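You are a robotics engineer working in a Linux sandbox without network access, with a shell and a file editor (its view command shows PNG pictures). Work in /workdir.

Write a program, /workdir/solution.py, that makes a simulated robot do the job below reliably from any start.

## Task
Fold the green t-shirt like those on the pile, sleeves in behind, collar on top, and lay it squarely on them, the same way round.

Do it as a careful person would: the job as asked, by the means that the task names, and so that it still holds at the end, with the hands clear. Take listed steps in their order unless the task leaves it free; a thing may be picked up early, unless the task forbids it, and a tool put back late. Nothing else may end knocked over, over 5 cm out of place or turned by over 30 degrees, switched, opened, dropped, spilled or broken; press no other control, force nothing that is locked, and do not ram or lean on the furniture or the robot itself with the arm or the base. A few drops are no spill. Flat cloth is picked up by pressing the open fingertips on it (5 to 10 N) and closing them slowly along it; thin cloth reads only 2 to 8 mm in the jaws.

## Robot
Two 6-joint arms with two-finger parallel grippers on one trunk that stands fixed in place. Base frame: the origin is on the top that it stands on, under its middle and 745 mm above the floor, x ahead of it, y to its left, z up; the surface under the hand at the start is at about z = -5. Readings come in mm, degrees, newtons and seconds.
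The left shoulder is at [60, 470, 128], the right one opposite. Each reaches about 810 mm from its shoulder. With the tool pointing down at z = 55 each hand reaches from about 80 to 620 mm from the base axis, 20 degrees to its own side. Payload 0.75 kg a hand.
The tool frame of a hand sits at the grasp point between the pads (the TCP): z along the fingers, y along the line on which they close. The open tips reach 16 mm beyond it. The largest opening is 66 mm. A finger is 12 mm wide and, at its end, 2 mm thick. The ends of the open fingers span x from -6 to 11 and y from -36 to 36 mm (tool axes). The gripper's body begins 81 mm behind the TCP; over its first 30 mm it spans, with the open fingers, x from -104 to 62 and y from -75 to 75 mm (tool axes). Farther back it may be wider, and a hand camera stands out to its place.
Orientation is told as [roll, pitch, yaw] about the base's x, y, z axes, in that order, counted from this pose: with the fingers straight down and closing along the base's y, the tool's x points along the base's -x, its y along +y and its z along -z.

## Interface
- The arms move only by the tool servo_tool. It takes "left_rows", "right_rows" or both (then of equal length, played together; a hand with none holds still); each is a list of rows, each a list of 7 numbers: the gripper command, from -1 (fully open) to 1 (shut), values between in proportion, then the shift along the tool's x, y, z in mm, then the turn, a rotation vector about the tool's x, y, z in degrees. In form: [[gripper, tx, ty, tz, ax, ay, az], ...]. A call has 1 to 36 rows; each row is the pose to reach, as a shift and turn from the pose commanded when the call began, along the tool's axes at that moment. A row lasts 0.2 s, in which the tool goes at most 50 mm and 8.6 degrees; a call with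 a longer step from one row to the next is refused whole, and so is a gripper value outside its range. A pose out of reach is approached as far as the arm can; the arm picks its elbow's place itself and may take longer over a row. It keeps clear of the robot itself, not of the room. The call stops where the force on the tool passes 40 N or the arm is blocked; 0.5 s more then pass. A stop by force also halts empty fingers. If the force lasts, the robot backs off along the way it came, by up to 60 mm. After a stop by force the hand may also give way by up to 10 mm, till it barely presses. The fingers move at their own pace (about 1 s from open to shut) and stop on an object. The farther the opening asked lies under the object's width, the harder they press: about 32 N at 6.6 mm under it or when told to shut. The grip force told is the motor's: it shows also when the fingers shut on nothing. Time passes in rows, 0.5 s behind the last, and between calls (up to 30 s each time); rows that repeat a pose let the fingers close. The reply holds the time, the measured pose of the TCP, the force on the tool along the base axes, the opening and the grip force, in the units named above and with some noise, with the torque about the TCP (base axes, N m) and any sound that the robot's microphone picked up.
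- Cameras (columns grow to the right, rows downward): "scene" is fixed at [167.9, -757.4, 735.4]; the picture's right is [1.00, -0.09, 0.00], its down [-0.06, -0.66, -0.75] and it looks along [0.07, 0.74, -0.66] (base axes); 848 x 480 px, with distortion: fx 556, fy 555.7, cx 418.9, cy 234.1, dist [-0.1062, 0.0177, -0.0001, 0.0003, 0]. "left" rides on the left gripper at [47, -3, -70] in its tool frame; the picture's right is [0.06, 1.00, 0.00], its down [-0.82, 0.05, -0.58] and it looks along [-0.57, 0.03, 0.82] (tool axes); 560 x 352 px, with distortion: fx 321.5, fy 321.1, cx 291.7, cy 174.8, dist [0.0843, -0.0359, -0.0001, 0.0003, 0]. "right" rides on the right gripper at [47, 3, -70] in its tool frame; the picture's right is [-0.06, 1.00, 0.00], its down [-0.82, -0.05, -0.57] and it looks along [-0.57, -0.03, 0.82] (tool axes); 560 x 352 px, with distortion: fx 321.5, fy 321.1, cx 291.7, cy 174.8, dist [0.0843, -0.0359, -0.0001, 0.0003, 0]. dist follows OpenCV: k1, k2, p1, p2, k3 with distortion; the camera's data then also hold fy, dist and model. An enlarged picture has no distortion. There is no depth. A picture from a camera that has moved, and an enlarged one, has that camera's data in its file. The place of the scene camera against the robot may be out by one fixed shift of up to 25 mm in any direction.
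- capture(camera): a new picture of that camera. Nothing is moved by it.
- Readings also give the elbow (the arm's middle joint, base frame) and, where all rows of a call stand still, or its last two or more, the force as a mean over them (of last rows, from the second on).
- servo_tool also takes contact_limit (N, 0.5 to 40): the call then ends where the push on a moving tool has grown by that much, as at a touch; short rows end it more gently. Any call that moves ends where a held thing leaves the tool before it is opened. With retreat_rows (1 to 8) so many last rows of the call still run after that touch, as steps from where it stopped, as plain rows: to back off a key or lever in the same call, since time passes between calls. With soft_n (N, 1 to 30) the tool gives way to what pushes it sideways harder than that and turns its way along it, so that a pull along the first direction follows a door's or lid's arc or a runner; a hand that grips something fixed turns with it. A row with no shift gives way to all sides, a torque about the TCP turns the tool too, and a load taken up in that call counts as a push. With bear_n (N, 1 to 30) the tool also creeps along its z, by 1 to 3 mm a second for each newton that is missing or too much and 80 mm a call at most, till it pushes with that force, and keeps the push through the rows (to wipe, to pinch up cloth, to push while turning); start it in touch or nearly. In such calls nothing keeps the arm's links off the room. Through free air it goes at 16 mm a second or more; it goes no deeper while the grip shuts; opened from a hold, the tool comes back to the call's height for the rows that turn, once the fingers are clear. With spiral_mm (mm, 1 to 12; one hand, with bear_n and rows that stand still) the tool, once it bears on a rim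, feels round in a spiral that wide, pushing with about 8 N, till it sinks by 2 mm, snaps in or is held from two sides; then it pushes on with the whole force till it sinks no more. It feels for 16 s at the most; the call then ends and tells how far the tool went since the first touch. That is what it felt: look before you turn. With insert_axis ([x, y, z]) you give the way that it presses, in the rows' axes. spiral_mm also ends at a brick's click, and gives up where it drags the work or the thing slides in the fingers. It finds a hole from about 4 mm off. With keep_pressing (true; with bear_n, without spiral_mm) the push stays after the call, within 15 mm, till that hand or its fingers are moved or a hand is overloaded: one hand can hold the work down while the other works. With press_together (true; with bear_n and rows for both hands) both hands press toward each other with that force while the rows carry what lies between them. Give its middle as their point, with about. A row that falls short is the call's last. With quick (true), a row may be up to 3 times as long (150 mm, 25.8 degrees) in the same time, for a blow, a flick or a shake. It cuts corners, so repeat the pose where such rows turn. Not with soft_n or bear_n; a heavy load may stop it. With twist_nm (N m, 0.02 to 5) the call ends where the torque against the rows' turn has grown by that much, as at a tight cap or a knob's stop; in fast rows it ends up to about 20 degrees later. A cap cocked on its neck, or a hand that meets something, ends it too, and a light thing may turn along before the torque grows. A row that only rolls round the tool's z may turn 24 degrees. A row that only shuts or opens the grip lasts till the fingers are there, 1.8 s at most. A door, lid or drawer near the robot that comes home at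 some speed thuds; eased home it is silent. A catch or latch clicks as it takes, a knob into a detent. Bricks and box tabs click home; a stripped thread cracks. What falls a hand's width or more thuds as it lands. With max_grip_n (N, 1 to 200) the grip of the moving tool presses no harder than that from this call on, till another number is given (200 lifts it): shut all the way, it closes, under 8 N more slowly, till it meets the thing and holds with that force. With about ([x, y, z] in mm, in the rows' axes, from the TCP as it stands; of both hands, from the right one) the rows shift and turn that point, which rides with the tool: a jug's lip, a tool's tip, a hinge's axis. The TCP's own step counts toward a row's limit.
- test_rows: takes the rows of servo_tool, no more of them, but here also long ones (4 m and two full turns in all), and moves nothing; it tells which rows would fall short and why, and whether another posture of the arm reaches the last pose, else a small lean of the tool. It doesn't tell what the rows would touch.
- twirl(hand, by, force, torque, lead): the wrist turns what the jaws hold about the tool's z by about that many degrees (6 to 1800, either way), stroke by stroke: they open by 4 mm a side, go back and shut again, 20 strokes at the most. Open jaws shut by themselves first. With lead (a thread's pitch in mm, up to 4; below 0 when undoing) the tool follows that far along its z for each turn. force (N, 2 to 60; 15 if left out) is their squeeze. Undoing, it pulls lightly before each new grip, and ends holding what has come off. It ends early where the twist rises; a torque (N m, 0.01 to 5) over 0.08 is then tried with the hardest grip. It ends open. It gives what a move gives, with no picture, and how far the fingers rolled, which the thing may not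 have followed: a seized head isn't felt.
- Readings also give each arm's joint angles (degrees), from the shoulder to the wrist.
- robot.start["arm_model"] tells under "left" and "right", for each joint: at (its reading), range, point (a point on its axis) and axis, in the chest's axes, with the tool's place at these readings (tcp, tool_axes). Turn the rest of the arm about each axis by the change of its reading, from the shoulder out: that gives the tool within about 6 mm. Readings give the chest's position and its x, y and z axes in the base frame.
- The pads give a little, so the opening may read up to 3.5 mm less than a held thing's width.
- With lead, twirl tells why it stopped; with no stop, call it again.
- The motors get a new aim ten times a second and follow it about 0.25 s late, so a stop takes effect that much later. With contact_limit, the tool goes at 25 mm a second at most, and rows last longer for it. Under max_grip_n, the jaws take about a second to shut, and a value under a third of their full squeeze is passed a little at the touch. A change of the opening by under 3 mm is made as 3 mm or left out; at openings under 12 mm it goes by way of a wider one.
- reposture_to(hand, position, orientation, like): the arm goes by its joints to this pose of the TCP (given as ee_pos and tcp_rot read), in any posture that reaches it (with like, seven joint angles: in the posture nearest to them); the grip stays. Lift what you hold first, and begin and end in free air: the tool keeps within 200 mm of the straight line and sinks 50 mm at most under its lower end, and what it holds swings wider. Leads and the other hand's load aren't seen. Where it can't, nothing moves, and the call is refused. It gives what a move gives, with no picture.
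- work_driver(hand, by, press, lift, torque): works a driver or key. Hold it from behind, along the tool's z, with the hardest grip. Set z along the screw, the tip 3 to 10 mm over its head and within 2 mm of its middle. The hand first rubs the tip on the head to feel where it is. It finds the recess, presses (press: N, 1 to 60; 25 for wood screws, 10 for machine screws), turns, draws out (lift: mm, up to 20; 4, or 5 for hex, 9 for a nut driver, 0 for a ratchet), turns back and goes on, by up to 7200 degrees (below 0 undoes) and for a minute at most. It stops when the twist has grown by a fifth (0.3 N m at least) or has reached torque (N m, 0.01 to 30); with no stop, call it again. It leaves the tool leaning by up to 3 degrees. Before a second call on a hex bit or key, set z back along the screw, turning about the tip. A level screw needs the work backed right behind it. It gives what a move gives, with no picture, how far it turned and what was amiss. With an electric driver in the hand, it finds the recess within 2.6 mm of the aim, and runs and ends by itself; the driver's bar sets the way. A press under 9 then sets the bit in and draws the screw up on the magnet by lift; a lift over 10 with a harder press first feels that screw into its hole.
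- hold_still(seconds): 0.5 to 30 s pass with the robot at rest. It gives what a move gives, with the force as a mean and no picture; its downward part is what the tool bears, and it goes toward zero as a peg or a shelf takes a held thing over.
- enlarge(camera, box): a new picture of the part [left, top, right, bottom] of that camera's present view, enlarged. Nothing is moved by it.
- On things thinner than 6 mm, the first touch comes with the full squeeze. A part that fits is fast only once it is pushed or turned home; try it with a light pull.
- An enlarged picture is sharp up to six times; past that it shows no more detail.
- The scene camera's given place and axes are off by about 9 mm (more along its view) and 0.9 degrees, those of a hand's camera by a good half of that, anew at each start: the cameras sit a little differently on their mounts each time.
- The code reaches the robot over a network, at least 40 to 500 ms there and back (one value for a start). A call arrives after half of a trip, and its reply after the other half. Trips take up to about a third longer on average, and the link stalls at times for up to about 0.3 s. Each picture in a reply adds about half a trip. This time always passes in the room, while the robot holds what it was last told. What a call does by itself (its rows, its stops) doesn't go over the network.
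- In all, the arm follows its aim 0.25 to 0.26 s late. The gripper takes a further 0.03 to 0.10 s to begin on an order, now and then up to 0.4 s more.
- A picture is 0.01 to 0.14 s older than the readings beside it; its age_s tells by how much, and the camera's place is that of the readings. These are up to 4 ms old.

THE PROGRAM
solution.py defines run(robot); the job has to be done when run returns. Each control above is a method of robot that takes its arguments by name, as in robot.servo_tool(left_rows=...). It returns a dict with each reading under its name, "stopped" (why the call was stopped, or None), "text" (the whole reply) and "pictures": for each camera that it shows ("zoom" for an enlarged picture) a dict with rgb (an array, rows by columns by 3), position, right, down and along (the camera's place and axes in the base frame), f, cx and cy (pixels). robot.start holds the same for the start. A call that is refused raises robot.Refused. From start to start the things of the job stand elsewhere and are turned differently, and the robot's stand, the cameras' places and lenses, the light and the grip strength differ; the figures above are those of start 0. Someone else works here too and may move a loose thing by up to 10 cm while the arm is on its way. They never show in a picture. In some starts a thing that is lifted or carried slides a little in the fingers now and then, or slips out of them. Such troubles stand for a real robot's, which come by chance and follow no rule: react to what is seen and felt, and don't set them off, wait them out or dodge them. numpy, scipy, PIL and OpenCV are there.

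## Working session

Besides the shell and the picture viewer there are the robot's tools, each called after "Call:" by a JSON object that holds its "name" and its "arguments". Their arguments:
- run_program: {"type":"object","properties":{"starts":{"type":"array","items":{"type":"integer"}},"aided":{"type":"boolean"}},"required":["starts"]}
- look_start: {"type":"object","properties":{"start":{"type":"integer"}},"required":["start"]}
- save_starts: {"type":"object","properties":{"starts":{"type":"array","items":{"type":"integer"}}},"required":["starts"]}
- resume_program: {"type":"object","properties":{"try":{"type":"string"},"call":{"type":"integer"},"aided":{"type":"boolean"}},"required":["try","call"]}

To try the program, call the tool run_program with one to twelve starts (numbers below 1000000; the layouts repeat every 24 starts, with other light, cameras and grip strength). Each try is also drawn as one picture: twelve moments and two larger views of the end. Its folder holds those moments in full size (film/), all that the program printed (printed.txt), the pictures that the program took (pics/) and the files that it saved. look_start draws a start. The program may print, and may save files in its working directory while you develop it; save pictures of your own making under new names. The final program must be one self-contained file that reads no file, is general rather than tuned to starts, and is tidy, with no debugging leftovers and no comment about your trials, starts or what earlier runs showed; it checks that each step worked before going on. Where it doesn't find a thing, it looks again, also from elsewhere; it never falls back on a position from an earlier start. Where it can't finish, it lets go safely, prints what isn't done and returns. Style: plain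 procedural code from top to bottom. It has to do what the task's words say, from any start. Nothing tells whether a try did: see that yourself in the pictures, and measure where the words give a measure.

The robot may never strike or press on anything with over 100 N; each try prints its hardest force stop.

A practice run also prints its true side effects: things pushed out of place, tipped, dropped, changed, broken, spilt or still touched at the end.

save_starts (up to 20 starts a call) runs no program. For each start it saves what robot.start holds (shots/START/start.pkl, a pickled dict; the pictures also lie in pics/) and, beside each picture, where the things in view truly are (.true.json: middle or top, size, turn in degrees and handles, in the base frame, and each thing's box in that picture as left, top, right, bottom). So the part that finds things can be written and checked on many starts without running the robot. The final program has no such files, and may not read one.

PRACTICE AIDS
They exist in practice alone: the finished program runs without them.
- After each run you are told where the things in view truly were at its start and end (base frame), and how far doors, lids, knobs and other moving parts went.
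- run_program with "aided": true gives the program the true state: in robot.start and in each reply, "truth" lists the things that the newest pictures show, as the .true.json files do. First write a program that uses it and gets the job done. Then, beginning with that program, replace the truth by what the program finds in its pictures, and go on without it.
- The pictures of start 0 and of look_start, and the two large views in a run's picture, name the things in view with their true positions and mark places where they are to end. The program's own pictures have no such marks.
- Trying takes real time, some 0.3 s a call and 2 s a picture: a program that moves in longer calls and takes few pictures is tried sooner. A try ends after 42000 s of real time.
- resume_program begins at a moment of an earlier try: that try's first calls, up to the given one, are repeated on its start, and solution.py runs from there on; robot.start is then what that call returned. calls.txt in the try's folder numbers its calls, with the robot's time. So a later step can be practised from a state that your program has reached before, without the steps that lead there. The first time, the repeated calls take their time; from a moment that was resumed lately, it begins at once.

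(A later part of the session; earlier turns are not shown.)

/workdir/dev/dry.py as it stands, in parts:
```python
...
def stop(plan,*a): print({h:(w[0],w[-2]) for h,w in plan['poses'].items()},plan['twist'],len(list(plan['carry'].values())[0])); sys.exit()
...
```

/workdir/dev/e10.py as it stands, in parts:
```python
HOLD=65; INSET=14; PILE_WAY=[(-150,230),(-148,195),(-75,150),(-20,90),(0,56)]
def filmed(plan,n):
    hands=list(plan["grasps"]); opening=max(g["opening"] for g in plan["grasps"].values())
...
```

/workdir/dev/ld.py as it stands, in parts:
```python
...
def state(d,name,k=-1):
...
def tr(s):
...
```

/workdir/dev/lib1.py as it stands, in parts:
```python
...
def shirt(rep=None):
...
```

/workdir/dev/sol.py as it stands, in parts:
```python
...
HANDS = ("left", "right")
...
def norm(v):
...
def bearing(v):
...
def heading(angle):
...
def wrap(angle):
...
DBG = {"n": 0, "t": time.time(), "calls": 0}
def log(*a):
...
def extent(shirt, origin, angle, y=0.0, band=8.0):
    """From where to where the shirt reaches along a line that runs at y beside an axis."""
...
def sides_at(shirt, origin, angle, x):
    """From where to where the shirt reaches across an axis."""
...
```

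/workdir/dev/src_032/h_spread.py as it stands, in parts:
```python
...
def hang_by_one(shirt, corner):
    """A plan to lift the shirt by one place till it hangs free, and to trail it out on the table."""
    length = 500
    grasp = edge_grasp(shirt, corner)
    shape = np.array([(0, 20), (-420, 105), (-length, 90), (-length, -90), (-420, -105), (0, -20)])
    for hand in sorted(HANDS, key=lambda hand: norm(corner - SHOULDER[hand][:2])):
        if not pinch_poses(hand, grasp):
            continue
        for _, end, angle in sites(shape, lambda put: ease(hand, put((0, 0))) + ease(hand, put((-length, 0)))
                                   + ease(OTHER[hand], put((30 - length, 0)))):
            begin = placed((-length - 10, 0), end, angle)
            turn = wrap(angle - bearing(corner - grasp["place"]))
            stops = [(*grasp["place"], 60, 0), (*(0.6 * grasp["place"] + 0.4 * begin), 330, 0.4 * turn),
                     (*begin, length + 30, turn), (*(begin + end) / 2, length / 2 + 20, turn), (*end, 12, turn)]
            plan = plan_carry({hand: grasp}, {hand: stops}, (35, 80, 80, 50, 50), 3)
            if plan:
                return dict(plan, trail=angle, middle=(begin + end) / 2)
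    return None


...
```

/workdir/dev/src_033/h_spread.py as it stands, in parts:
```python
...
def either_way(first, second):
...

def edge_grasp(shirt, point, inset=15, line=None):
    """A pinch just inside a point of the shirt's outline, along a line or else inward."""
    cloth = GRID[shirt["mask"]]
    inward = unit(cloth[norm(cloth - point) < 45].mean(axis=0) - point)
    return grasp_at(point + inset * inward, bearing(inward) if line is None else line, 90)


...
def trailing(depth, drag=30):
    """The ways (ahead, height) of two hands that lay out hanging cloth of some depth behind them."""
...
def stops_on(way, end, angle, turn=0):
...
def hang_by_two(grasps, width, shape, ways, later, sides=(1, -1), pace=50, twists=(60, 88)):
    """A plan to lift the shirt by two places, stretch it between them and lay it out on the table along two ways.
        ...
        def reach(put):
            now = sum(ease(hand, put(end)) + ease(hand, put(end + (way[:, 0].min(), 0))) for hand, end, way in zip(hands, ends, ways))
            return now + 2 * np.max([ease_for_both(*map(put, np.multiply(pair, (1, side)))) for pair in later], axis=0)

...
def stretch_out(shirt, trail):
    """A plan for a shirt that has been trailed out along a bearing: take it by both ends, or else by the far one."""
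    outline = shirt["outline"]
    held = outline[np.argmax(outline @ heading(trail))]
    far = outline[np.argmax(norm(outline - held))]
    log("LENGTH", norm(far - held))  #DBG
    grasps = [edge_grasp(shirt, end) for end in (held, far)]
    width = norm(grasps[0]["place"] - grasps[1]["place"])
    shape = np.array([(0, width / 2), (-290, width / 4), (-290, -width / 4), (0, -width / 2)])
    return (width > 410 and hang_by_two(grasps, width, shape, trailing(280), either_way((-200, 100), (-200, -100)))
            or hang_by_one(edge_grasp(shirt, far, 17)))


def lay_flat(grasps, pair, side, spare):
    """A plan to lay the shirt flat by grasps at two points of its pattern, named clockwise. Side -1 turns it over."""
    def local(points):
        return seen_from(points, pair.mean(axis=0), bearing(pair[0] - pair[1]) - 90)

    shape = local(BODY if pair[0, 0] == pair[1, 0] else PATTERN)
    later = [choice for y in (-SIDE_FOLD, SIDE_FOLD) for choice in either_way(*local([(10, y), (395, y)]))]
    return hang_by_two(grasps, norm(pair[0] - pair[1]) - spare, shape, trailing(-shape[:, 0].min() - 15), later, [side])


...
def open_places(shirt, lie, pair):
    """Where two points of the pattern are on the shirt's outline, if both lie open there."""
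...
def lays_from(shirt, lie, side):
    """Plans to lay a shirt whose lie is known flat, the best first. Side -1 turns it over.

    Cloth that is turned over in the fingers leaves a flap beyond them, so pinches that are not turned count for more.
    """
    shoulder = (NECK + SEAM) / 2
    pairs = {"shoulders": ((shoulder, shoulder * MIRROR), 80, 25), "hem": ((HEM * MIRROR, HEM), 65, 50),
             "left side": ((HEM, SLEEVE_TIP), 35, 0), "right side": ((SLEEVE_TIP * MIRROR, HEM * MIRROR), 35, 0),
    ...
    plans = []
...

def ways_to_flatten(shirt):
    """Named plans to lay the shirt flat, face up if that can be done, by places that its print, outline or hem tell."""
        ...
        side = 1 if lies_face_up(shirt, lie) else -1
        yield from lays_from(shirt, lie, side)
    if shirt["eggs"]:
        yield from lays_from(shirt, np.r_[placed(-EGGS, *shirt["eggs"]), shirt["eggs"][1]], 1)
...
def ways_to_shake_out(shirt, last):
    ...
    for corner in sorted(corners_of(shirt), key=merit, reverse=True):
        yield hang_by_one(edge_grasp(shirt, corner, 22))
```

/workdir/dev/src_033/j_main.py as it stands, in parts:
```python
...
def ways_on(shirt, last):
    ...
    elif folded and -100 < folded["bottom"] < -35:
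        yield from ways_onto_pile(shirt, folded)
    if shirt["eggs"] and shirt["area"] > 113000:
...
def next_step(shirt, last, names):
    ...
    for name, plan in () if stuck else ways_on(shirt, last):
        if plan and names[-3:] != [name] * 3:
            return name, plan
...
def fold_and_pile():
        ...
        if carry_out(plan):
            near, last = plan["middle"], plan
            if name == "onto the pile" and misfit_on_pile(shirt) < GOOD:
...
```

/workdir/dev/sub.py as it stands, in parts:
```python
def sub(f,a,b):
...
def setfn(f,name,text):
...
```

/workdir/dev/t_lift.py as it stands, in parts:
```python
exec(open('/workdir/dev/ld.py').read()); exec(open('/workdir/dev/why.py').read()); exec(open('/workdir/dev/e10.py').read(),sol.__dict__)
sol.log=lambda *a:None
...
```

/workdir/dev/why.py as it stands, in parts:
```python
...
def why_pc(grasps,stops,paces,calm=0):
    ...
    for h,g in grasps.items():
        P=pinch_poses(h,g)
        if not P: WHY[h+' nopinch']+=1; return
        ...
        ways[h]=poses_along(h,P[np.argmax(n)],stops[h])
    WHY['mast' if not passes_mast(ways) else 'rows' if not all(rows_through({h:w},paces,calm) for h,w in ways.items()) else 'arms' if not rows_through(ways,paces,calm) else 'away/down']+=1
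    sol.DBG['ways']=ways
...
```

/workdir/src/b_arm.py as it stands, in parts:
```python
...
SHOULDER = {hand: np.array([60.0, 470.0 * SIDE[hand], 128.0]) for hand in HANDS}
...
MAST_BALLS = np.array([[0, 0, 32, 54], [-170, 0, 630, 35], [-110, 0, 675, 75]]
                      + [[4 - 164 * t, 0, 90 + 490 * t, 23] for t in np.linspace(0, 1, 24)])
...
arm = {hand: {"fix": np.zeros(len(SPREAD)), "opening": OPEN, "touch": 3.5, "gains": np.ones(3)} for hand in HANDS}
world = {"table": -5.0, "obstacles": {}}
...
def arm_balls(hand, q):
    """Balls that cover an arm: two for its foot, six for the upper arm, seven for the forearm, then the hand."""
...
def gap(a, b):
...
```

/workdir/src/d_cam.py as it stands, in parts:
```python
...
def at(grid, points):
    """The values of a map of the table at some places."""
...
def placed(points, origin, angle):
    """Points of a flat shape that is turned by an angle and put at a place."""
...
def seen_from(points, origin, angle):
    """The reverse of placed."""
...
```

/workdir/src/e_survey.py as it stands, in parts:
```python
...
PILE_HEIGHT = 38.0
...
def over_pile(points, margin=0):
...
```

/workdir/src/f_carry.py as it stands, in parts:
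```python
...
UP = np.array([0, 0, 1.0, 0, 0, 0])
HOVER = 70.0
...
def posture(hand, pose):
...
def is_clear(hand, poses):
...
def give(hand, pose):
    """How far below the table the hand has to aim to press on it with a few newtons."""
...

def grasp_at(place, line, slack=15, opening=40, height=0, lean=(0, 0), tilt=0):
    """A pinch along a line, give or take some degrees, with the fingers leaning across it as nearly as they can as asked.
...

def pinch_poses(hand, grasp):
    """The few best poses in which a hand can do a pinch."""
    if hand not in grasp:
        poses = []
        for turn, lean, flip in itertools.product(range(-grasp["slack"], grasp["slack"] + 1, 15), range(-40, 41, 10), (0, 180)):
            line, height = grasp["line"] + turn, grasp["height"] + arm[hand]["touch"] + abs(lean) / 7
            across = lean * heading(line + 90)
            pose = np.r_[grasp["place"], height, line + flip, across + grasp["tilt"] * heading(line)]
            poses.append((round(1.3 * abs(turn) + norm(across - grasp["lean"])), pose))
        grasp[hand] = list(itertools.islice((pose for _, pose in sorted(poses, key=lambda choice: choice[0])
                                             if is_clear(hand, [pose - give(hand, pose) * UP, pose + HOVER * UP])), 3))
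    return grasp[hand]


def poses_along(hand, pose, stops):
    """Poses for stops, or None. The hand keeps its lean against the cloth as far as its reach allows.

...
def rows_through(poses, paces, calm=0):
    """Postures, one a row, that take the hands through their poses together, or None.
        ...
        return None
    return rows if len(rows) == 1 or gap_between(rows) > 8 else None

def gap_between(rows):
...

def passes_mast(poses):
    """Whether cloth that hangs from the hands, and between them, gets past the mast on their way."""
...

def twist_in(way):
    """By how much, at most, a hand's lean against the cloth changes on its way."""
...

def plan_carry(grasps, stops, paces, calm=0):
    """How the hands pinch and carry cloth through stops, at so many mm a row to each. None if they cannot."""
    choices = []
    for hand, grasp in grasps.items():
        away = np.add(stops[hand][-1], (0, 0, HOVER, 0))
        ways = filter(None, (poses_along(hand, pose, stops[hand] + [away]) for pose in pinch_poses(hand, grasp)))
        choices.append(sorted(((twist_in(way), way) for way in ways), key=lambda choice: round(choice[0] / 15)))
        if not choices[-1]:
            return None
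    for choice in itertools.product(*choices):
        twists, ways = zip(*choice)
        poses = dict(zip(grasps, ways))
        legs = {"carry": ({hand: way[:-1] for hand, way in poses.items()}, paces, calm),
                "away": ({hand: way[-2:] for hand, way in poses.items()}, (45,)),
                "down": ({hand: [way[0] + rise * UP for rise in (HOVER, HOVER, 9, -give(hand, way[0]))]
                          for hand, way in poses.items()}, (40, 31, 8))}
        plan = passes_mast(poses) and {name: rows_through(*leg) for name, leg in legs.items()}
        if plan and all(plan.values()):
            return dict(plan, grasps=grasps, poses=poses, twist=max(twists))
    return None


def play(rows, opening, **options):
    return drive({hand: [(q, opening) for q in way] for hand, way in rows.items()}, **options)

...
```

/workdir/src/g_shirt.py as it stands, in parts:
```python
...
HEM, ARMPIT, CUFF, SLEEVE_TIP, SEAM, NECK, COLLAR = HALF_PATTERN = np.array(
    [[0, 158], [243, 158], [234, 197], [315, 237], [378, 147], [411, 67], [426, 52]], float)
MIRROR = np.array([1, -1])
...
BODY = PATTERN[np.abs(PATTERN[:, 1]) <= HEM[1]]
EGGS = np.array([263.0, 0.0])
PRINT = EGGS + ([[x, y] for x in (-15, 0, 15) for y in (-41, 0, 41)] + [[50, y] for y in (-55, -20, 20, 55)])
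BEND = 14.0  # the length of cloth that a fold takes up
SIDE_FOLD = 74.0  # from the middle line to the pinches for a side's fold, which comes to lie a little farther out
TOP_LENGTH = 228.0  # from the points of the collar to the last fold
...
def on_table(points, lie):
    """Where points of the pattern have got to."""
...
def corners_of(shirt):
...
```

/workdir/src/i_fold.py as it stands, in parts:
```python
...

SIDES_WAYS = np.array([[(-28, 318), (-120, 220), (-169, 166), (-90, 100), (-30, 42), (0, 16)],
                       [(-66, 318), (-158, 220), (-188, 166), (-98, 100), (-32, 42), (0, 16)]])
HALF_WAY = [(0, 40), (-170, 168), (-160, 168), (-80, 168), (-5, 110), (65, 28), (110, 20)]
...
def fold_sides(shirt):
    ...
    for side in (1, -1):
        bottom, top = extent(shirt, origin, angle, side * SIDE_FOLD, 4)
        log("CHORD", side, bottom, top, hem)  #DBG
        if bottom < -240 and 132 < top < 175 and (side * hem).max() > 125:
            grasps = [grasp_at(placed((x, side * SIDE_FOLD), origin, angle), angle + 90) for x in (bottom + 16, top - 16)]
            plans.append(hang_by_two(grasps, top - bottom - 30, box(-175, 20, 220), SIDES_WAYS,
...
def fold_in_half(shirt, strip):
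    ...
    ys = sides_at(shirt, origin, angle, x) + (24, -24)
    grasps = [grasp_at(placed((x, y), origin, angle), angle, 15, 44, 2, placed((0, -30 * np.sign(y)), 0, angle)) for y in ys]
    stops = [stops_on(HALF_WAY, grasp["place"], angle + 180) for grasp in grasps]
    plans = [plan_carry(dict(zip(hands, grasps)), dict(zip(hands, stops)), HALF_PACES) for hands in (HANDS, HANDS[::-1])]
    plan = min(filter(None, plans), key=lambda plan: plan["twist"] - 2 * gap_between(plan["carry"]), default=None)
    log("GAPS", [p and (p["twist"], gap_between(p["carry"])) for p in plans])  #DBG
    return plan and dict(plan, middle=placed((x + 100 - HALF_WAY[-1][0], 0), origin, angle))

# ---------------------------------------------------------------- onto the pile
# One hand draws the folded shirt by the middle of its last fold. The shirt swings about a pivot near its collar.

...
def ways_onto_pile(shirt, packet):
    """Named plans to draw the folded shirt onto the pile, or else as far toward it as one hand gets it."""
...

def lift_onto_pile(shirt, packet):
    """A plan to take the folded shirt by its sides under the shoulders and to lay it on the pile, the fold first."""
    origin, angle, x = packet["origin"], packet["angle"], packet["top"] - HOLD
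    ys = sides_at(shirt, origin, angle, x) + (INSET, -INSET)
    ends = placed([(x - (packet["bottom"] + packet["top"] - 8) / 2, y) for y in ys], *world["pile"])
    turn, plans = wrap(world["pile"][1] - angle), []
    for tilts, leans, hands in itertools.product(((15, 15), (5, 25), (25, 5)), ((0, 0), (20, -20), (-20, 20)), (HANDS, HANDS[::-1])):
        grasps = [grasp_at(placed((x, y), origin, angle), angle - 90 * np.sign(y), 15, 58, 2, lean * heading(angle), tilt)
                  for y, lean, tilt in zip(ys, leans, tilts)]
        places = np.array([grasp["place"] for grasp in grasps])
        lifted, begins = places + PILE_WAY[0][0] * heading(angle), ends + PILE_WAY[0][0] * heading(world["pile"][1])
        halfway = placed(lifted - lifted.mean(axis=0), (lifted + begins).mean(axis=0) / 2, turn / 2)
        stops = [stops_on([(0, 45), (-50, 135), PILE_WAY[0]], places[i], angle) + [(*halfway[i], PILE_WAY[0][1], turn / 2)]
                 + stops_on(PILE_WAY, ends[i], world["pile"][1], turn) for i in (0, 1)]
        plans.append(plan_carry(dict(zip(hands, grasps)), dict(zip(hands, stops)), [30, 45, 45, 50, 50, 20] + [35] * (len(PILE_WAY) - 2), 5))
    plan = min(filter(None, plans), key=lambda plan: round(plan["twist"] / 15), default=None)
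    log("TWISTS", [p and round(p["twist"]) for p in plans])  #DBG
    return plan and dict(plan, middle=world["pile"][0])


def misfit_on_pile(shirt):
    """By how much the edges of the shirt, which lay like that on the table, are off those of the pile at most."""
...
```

View /workdir/v/m.png

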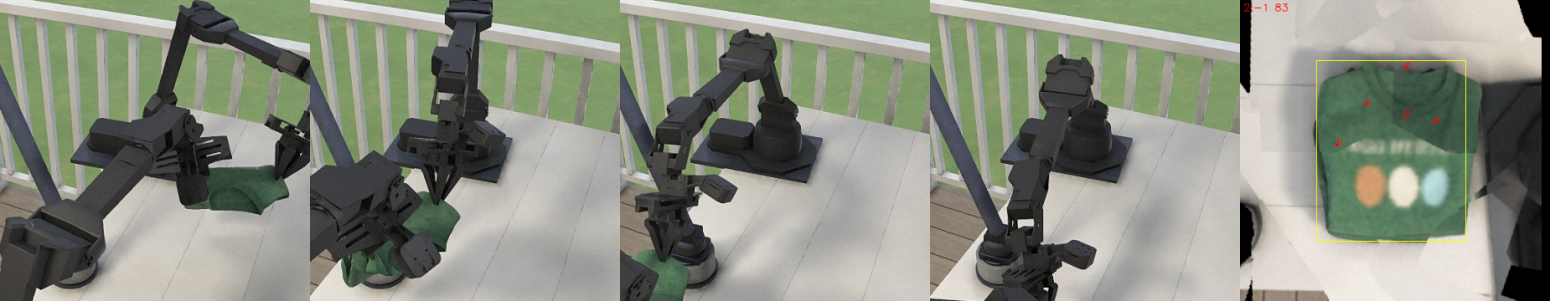

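```bash
cd /workdir && cat > dev/t_sides.py <<'EOF'
exec(open('/workdir/dev/ld.py').read())
import re,subprocess
sol.log=lambda *a:None
run=sys.argv[1]
for n in subprocess.getoutput(f'python3 dev/idx.py {run} sides 0').split(','):
    s,k=n.split(':'); k=int(k); d=f'{run}_start{s}'; B=open(f'runs/{d}/log.txt').read().split('\nSTATE'); st=state(d,'shirt',k-1); a=st['shirt']; t0=tr(st)
    G=np.array([np.array(v.split(),float) for v in re.findall(r'[lr] \[(.*?)\]',re.findall(r'^PLAN.*',B[k],re.M)[-1])]); g=seen_from(G[:,:2],*a['eggs']); side=np.sign(g[:,1].mean()); G=G[np.argsort(g[:,0])]; ang=bearing(G[1,:2]-G[0,:2])
    pre=[-side*seen_from(p,G[1,:2],ang)[1] for p in (t0['neck'][:2],a['eggs'][0])]
    st=state(d,'shirt',k); b=st['shirt']; t=tr(st); r=cv2.minAreaRect(b['outline'].astype(np.float32)); an=r[2]+90*(r[1][0]<r[1][1]); an+=180*((t['neck'][:2]-b['middle'])@heading(an)<0); o=np.array(t['neck'][:2],float)
    e=[np.sort(side*sides_at(b,o,an,x)) for x in (-45,-150,-230,-380)]
    print(n,int(side),'A',a['area']//1000,'neck,eggs from chord',np.round(pre),'| far,near at shoulder',e[0].round(),'eggs',b['eggs'] and np.round(e[1]-side*seen_from(b['eggs'][0],o,an)[1]),'W',[round(np.ptp(x)) for x in e],'len',extent(b,o,an,0,70).round())
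EOF
python3 dev/t_sides.py 033 | sed 's/\. / /g; s/\.\]/]/g; s/neck,eggs from chord//; s/far,near at//'; python3 dev/up.py 033 $(python3 dev/idx.py 033 sides -1),$(python3 dev/idx.py 033 sides 0) 10 158 260
```

```text
25:15 -1 A 121.0  [69 74] |  shoulder [-107   61] eggs [-97  73] W [168, 170, 174, 172] len [-424   12]
30:11 -1 A 118.0  [72 74] |  shoulder [-77  68] eggs [-74  75] W [146, 149, 157, 191] len [-416   15]
32:9 -1 A 133.0  [68 74] |  shoulder [-102   63] eggs [-94  67] W [164, 161, 165, 184] len [-417   13]
34:15 -1 A 134.0  [80 74] |  shoulder [-73  77] eggs [-81  75] W [150, 156, 159, 156] len [-429   11]
40:10 1 A 138.0  [65 74] |  shoulder [-106   72] eggs [-107   72] W [177, 179, 181, 179] len [-422   12]
41:6 1 A 121.0  [68 74] |  shoulder [-97  72] eggs [-94  74] W [168, 168, 166, 183] len [-422   11]
41:18 -1 A 123.0  [68 74] |  shoulder [-99  66] eggs [-97  70] W [165, 166, 171, 185] len [-416   14]
44:8 1 A 124.0  [66 74] |  shoulder [-112   77] eggs [-114   70] W [189, 184, 167, 167] len [-430    6]
46:8 1 A 117.0  [76 74] |  shoulder [-76  78] eggs [-69  73] W [153, 143, 144, 176] len [-413   14]
46:20 1 A 121.0  [80 74] |  shoulder [-89  67] eggs [-88  68] W [156, 156, 157, 162] len [-423    8]
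```

View /workdir/v/m.png

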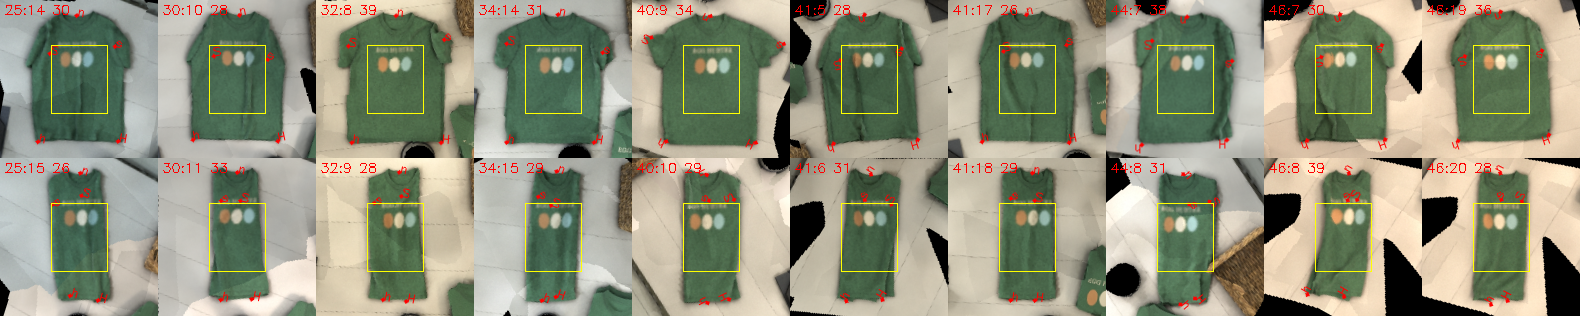

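```bash
cd /workdir && cat > /tmp/ed.py <<'EOF'
exec(open('/workdir/dev/sub.py').read())
setfn('src/f_carry.py','grasp_at','''
def grasp_at(place, line, slack=15, opening=40, height=0, lean=(0, 0), tilts=(0,), choices=3):
    """A pinch along a line, give or take some degrees, with the fingers leaning across it as nearly as they can as asked.

    With tilts, of which the first is best, they also lean along the line, so that the rear one slides in under an edge.
    """
    return {"place": place, "line": line, "slack": slack, "opening": opening, "lean": np.array(lean), "tilts": tilts,
            "height": height + PILE_HEIGHT * over_pile(place), "choices": choices}
''')
setfn('src/f_carry.py','pinch_poses','''
def pinch_poses(hand, grasp):
    """The best poses in which a hand can do a pinch, each after the degrees by which it is off what is asked."""
    if hand not in grasp:
        poses = []
        for turn, lean, tilt, flip in itertools.product(range(-grasp["slack"], grasp["slack"] + 1, 15), range(-40, 41, 10),
                                                        grasp["tilts"], (0, 180)):
            line, across = grasp["line"] + turn, lean * heading(grasp["line"] + turn + 90)
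            height = grasp["height"] + arm[hand]["touch"] + abs(lean) / 7 + grasp["opening"] / 2 * np.sin(np.radians(tilt))
            pose = np.r_[grasp["place"], height, line + flip, across + tilt * heading(line)]
            poses.append((round(1.3 * abs(turn) + norm(across - grasp["lean"]) + abs(tilt - grasp["tilts"][0])), pose))
        clear = (choice for choice in sorted(poses, key=lambda choice: choice[0])
                 if is_clear(hand, [choice[1] - give(hand, choice[1]) * UP, choice[1] + HOVER * UP]))
        grasp[hand] = list(itertools.islice(clear, grasp["choices"]))
    return grasp[hand]
''')
setfn('src/f_carry.py','plan_carry','''
def plan_carry(grasps, stops, paces, calm=0):
    """How the hands pinch and carry cloth through stops, at so many mm a row to each. None if they cannot."""
    if not passes_mast(stops):
        return None
    choices = []
    for hand, grasp in grasps.items():
        away = np.add(stops[hand][-1], (0, 0, HOVER, 0))
        ways = [(off, poses_along(hand, pose, stops[hand] + [away])) for off, pose in pinch_poses(hand, grasp)]
        choices.append([(off + np.mean(twists_in(way)) + twists_in(way)[-1], way, [posture(hand, pose) for pose in way])
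                        for off, way in ways if way])
        if not choices[-1]:
            return None
    for choice in sorted(itertools.product(*choices), key=lambda choice: sum(option[0] for option in choice)):
        _, poses, postures = (dict(zip(grasps, column)) for column in zip(*choice))
        legs = {"carry": ({hand: way[:-1] for hand, way in poses.items()}, paces, calm),
                "away": ({hand: way[-2:] for hand, way in poses.items()}, (45,)),
                "down": ({hand: [way[0] + rise * UP for rise in (HOVER, HOVER, 9, -give(hand, way[0]))]
                          for hand, way in poses.items()}, (40, 31, 8))}
        plan = arms_apart(postures) and {name: rows_through(*leg) for name, leg in legs.items()}
        if plan and all(plan.values()):
            return dict(plan, grasps=grasps, poses=poses, twist=np.max([twists_in(way) for way in poses.values()]))
    return None
''')
setfn('src/f_carry.py','twist_in','''
def twists_in(way):
    """By how much a hand's lean against the cloth has changed at each stop."""
    return [norm(pose[4:] - placed(way[0][4:], 0, pose[3] - way[0][3])) for pose in way[1:-1]]
''')
setfn('src/f_carry.py','gap_between','''
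def arms_apart(rows, margin=8):
    return len(rows) == 1 or all(gap(arm_balls("left", a), arm_balls("right", b)) > margin
                                 for a, b in zip(rows["left"], rows["right"]))
''')
sub('src/f_carry.py','rows if len(rows) == 1 or gap_between(rows) > 8 else','rows if arms_apart(rows) else')
setfn('src/f_carry.py','passes_mast','''
def passes_mast(stops):
    """Whether cloth that hangs from the hands, and between them, gets past the mast's pole on their way."""
    ways = [np.vstack([np.linspace(a, b, 8) for a, b in zip(way, way[1:])]) for way in stops.values()]
    cloth, pole = np.linspace(ways[0], ways[-1], 12).reshape(-1, 1, 4), MAST_BALLS[1:]
    return not np.any((pole[:, 2] < cloth[..., 2] + 90) & (norm(cloth[..., :2] - pole[:, :2]) < pole[:, 3] + 20))
''')
setfn('src/h_spread.py','ease','''
def ease(hand, points, height=0):
    """Zero where a hand gets at ease, and ever less the more it has to stretch, draw in or squeeze past things."""
    distance = norm(points - SHOULDER[hand][:2])
    room = np.min([norm(points) - 30 + height / 4]
                  + [at(grid, points) for grid, top in world["obstacles"].values() if top > height + 60], axis=0)
    return -np.maximum(0, np.max([distance - 590, 2 * (260 - distance), 1.5 * (85 - room)], axis=0)) ** 2 / 300
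''')
sub('src/h_spread.py','ease(hand, put(end + (way[:, 0].min(), 0))) for hand, end, way in zip(hands, ends, ways))','ease(hand, put(end + (way[:, 0].min(), 0)), way[0, 1])\n                      for hand, end, way in zip(hands, ends, ways))')
sub('src/h_spread.py','edge_grasp(shirt, corner, 22)','edge_grasp(shirt, corner)')
sub('src/h_spread.py','edge_grasp(shirt, far, 17)','edge_grasp(shirt, far)')
sub('src/h_spread.py','point, inset=15,','point, inset=16,')
sub('src/h_spread.py','''    shoulder = (NECK + SEAM) / 2
    pairs = {"shoulders": ((shoulder, shoulder * MIRROR), 80, 25),''','''    pairs = {"shoulders": (SHOULDERS, 80, 25),''')
sub('src/g_shirt.py','EGGS = np','SHOULDERS = (NECK + SEAM) / 2 * np.array([(1, 1), MIRROR])\nEGGS = np')
sub('src/g_shirt.py',"SIDE_FOLD = 74.0  # from the middle line to the pinches for a side's fold, which comes to lie a little farther out","SIDE_FOLD = np.array([(16, 92), (388, 84)], float)  # the pinches for a side's fold")
sub('src/h_spread.py','for y in (-SIDE_FOLD, SIDE_FOLD) for choice in either_way(*local([(10, y), (395, y)]))]','for pinches in (SIDE_FOLD, SIDE_FOLD * MIRROR) for choice in either_way(*local(pinches))]')
sub('src/h_spread.py','def ways_to_flatten','''def lay_again(shirt, lie, side):
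    """A plan to take a shirt with one fold by that fold's ends and lay it with its shoulders in reach. Side -1 turns it over."""
    x, y = seen_from(shirt["outline"], 0, lie[2] + lie[3]).T
    grasps = [edge_grasp(shirt, shirt["outline"][np.argmax(end * y + 1.5 * x)]) for end in (1, -1)]
    first, second = (grasp["place"] for grasp in grasps)
    shape, shoulders = (seen_from(points, (first + second) / 2, bearing(first - second) - 90)
                        for points in (corners_of(shirt), on_table(SHOULDERS, lie)))
    return norm(first - second) > 350 and hang_by_two(grasps, norm(first - second), shape, trailing(-shape[:, 0].min()),
                                                      either_way(*shoulders), [side])


def ways_to_flatten''')
sub('src/h_spread.py','''        yield from lays_from(shirt, lie, side)
    if shirt["eggs"]''','''        lays = lays_from(shirt, lie, side)
        if len(lie) > 3 and open_places(shirt, lie, SHOULDERS) is not None:
            upward = side * np.sign(lie[4] - SHOULDERS.mean(axis=0) @ heading(lie[3]))
            if upward < 0 or "shoulders" not in dict(lays):
                yield "again", lay_again(shirt, lie, upward)
        yield from lays
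    if shirt["eggs"]''')
# folding
sub('src/i_fold.py','''[[(-28, 318), (-120, 220), (-169, 166), (-90, 100), (-30, 42), (0, 16)],
                       [(-66, 318), (-158, 220),''','''[[(-37, 330), (-140, 220), (-184, 166), (-96, 100), (-32, 42), (0, 16)],
                       [(-55, 330), (-158, 220),''')
sub('src/i_fold.py','''        bottom, top = extent(shirt, origin, angle, side * SIDE_FOLD, 4)
''','''        ys = side * SIDE_FOLD[:, 1]
        bottom, top = (extent(shirt, origin, angle, y, 4)[end] for end, y in enumerate(ys))
''')
sub('src/i_fold.py','132 < top < 175','126 < top < 172')
sub('src/i_fold.py','placed((x, side * SIDE_FOLD), origin, angle), angle + 90) for x in (bottom + 16, top - 16)]','placed(point, origin, angle), angle + 90) for point in zip((bottom + 16, top - 16), ys)]')
sub('src/i_fold.py','''plan["twist"] - 2 * gap_between(plan["carry"])''','''plan["twist"] - 30 * arms_apart(plan["carry"], 25)''')
sub('src/i_fold.py','''    log("GAPS", [p and (p["twist"], gap_between(p["carry"])) for p in plans])  #DBG\n''','')
sub('src/i_fold.py','''angle)) for y in ys]
    stops = [stops_on(HALF''','''angle), choices=8)
              for y in ys]
    stops = [stops_on(HALF''')
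s=open('/workdir/src/i_fold.py').read(); i=s.index('# One hand draws the folded'); j=s.index('def lift_onto_pile')
open('/workdir/src/i_fold.py','w').write(s[:i]+'''
HOLD = 72.0  # from the points of the collar to where the hands take the sides
PILE_WAY = [(-140, 225), (-138, 190), (-72, 145), (-20, 90), (0, 56)]


'''+s[j:])
setfn('src/i_fold.py','lift_onto_pile','''
def lift_onto_pile(shirt, packet):
    """A plan to take the folded shirt by its sides under the shoulders and to lay it on the pile, the fold first."""
    origin, angle, x = packet["origin"], packet["angle"], packet["top"] - HOLD
    ys = sides_at(shirt, origin, angle, x) + (14, -14)
    places = placed([(x, y) for y in ys], origin, angle)
    grasps = [grasp_at(place, angle + inward, 15, 58, 2, tilts=(15, 5, 25), choices=50) for place, inward in zip(places, (90, -90))]
    turn, top = wrap(world["pile"][1] - angle), PILE_WAY[0][1]
    for shift, ahead in ((0, 0), (0, 90), (-9, 40), (9, 40)):
        ends = placed([(x - (packet["bottom"] + packet["top"] - 8) / 2, y + shift) for y in ys], *world["pile"])
        over = ends + ahead * heading(world["pile"][1])
        halfway = placed(places - places.mean(axis=0), (places + over).mean(axis=0) / 2 + (ahead / 2, 0), turn / 2)
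        stops = [stops_on([(0, 45), (-25, 135), (-35, top)], places[i], angle) + [(*halfway[i], top, turn / 2), (*over[i], top, turn)]
                 + stops_on(PILE_WAY, ends[i], world["pile"][1], turn) for i in (0, 1)]
        hands = HANDS if ends[0, 1] > ends[1, 1] else HANDS[::-1]
        plan = plan_carry(dict(zip(hands, grasps)), dict(zip(hands, stops)), (30, 45, 45, 50, 50, 40, 20, 35, 35, 35), 6)
        log("LIFT", shift, ahead, plan and plan["twist"])  #DBG
        if plan:
            return dict(plan, middle=world["pile"][0])
    return None
''')
sub('src/j_main.py','yield from ways_onto_pile(shirt, folded)','yield "onto the pile", lift_onto_pile(shirt, folded)')
sub('src/j_main.py','''        if plan and names[-3:] != [name] * 3:''','''        if plan and name != last.get("name") and names[-2:] != [name] * 2 or plan and name == "stretch" and names[-3:] != [name] * 3:''')
sub('src/j_main.py','near, last = plan["middle"], plan','near, last = plan["middle"], dict(plan, name=name)')
sub('dev/e10.py','HOLD=65; INSET=14; PILE_WAY=[(-150,230),(-148,195),(-75,150),(-20,90),(0,56)]\n','')
sub('dev/why.py','passes_mast(ways)','passes_mast(stops)'); sub('dev/why.py','P=pinch_poses(h,g)','P=[q for _,q in pinch_poses(h,g)]')
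EOF
python3 /tmp/ed.py; bash dev/build.sh; python3 dev/t_lift.py 032.2:-1,033.30:12,033.34:16,033.41:7,033.46:9,033.25:16,018.1:10,018.13:12,018.6:11 | sed 's/array//g' | cut -c1-220; python3 dev/t_why.py 033 34:3,34:4,35:3,35:4,44:3,44:4,25:10,47:13 | cut -c1-300
```

```text
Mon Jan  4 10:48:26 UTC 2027
032.2:-1 [313. 126.] -70 3s (20, [([5., 2.]), ([-14.,  -5.])]) {'ok tw0': 1}
033.30:12 [254.  63.] 11 3s (20, [([-3., 15.]), ([  3., -15.])]) {'ok tw20': 1}
033.34:16 [226.  64.] 14 2s (10, [([-1.,  5.]), ([  4., -15.])]) {'ok tw0': 1}
033.41:7 [339. 188.] -61 5s (20, [([13.,  7.]), ([-13.,  -7.])]) {'ok tw20': 1}
033.46:9 [322. 113.] -61 3s (20, [([-0., 11.]), ([-22., -12.])]) {'ok tw0': 1}
34:3 eggs False hem None 999 ('shoulders', 55, 7) ['shoulders -1 [ 1.  24.1  7.2 55. ]', 'right side -1 [  0.5   7.8 -32.3  70. ]', 'collar -1 None'] {'right stop6': 63, 'ok tw40': 1, 'mast': 54, 'right stop4': 1, 'right stop3': 9, 'left stop6': 9, 'ok tw80': 2, 'left stop3': 7, 'ok tw60': 2, 'arms'
34:4 eggs True hem [ 278. -122.  472.   74.] 36 None ['hem 1 None'] {'right stop3': 50, 'right stop6': 14, 'right stop5': 2, 'right stop2': 6, 'mast': 37, 'left stop3': 1}
35:3 eggs False hem None 999 ('again', 40, 74) ['shoulders -1 [ 1.  23.6 24.1 30. ]', 'left side -1 None', 'collar -1 None'] {'mast': 15, 'right stop6': 12, 'ok tw20': 1, 'right stop3': 10, 'arms': 18, 'left stop3': 5, 'left stop6': 3, 'right stop5': 1, 'ok tw40': 1}
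35:4 eggs True hem [ 320. -118.  462.  130.] 34 None ['hem 1 None'] {'right stop6': 25, 'right stop3': 32, 'mast': 47, 'right stop2': 14, 'left stop6': 2}
44:3 eggs False hem None 138 ('shoulders', 40, 18) ['shoulders -1 [ 1.  23.4 18.  40. ]', 'right side -1 None', 'collar -1 [  1.  -32.5   9.4  40. ]'] {'right stop6': 65, 'mast': 27, 'ok tw40': 2, 'right stop3': 15, 'left stop6': 10, 'right stop5': 2, 'left stop3': 26, 'arms': 3, 'right stop2': 6, '
44:4 eggs True hem [408. -24. 384. 262.] 22 ('hem', 40, 23) ['hem 1 [ 0.  54.1 23.3 40. ]'] {'right stop3': 5, 'right stop6': 1, 'ok tw40': 1}
25:10 eggs False hem None 999 ('right side', 85, -37) ['right side -1 [  1.   -8.7 -36.6  85. ]', 'collar -1 None'] {'left stop6': 15, 'mast': 14, 'left stop3': 22, 'right stop3': 5, 'right stop6': 3, 'ok tw80': 1}
47:13 eggs False hem [150.   4. 396. 170.] 17 None ['hem 1 None', 'left side 1 None', 'right side 1 None'] {'right stop6': 89, 'mast': 96, 'right stop2': 38, 'right stop3': 21, 'right stop5': 6, 'left stop6': 8, 'left stop2': 26, 'left stop3': 2}Traceback (most recent call last):
  File "/workdir/dev/t_lift.py", line 4, in <module>
    d,k=n.split(':'); sh=state(d.replace('.','_start'),'shirt',int(k))['shirt']; p=measure(sh); WHY.clear(); t=time.time(); pl=sol.lift_onto_pile(sh,p)
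                                                                                                                               ~~~~~~~~~~~~~~~~~~^^^^^^
  File "/workdir/dev/sol.py", line 1487, in lift_onto_pile
    origin, angle, x = packet["origin"], packet["angle"], packet["top"] - HOLD
                       ~~~~~~^^^^^^^^^^
TypeError: 'NoneType' object is not subscriptable
```

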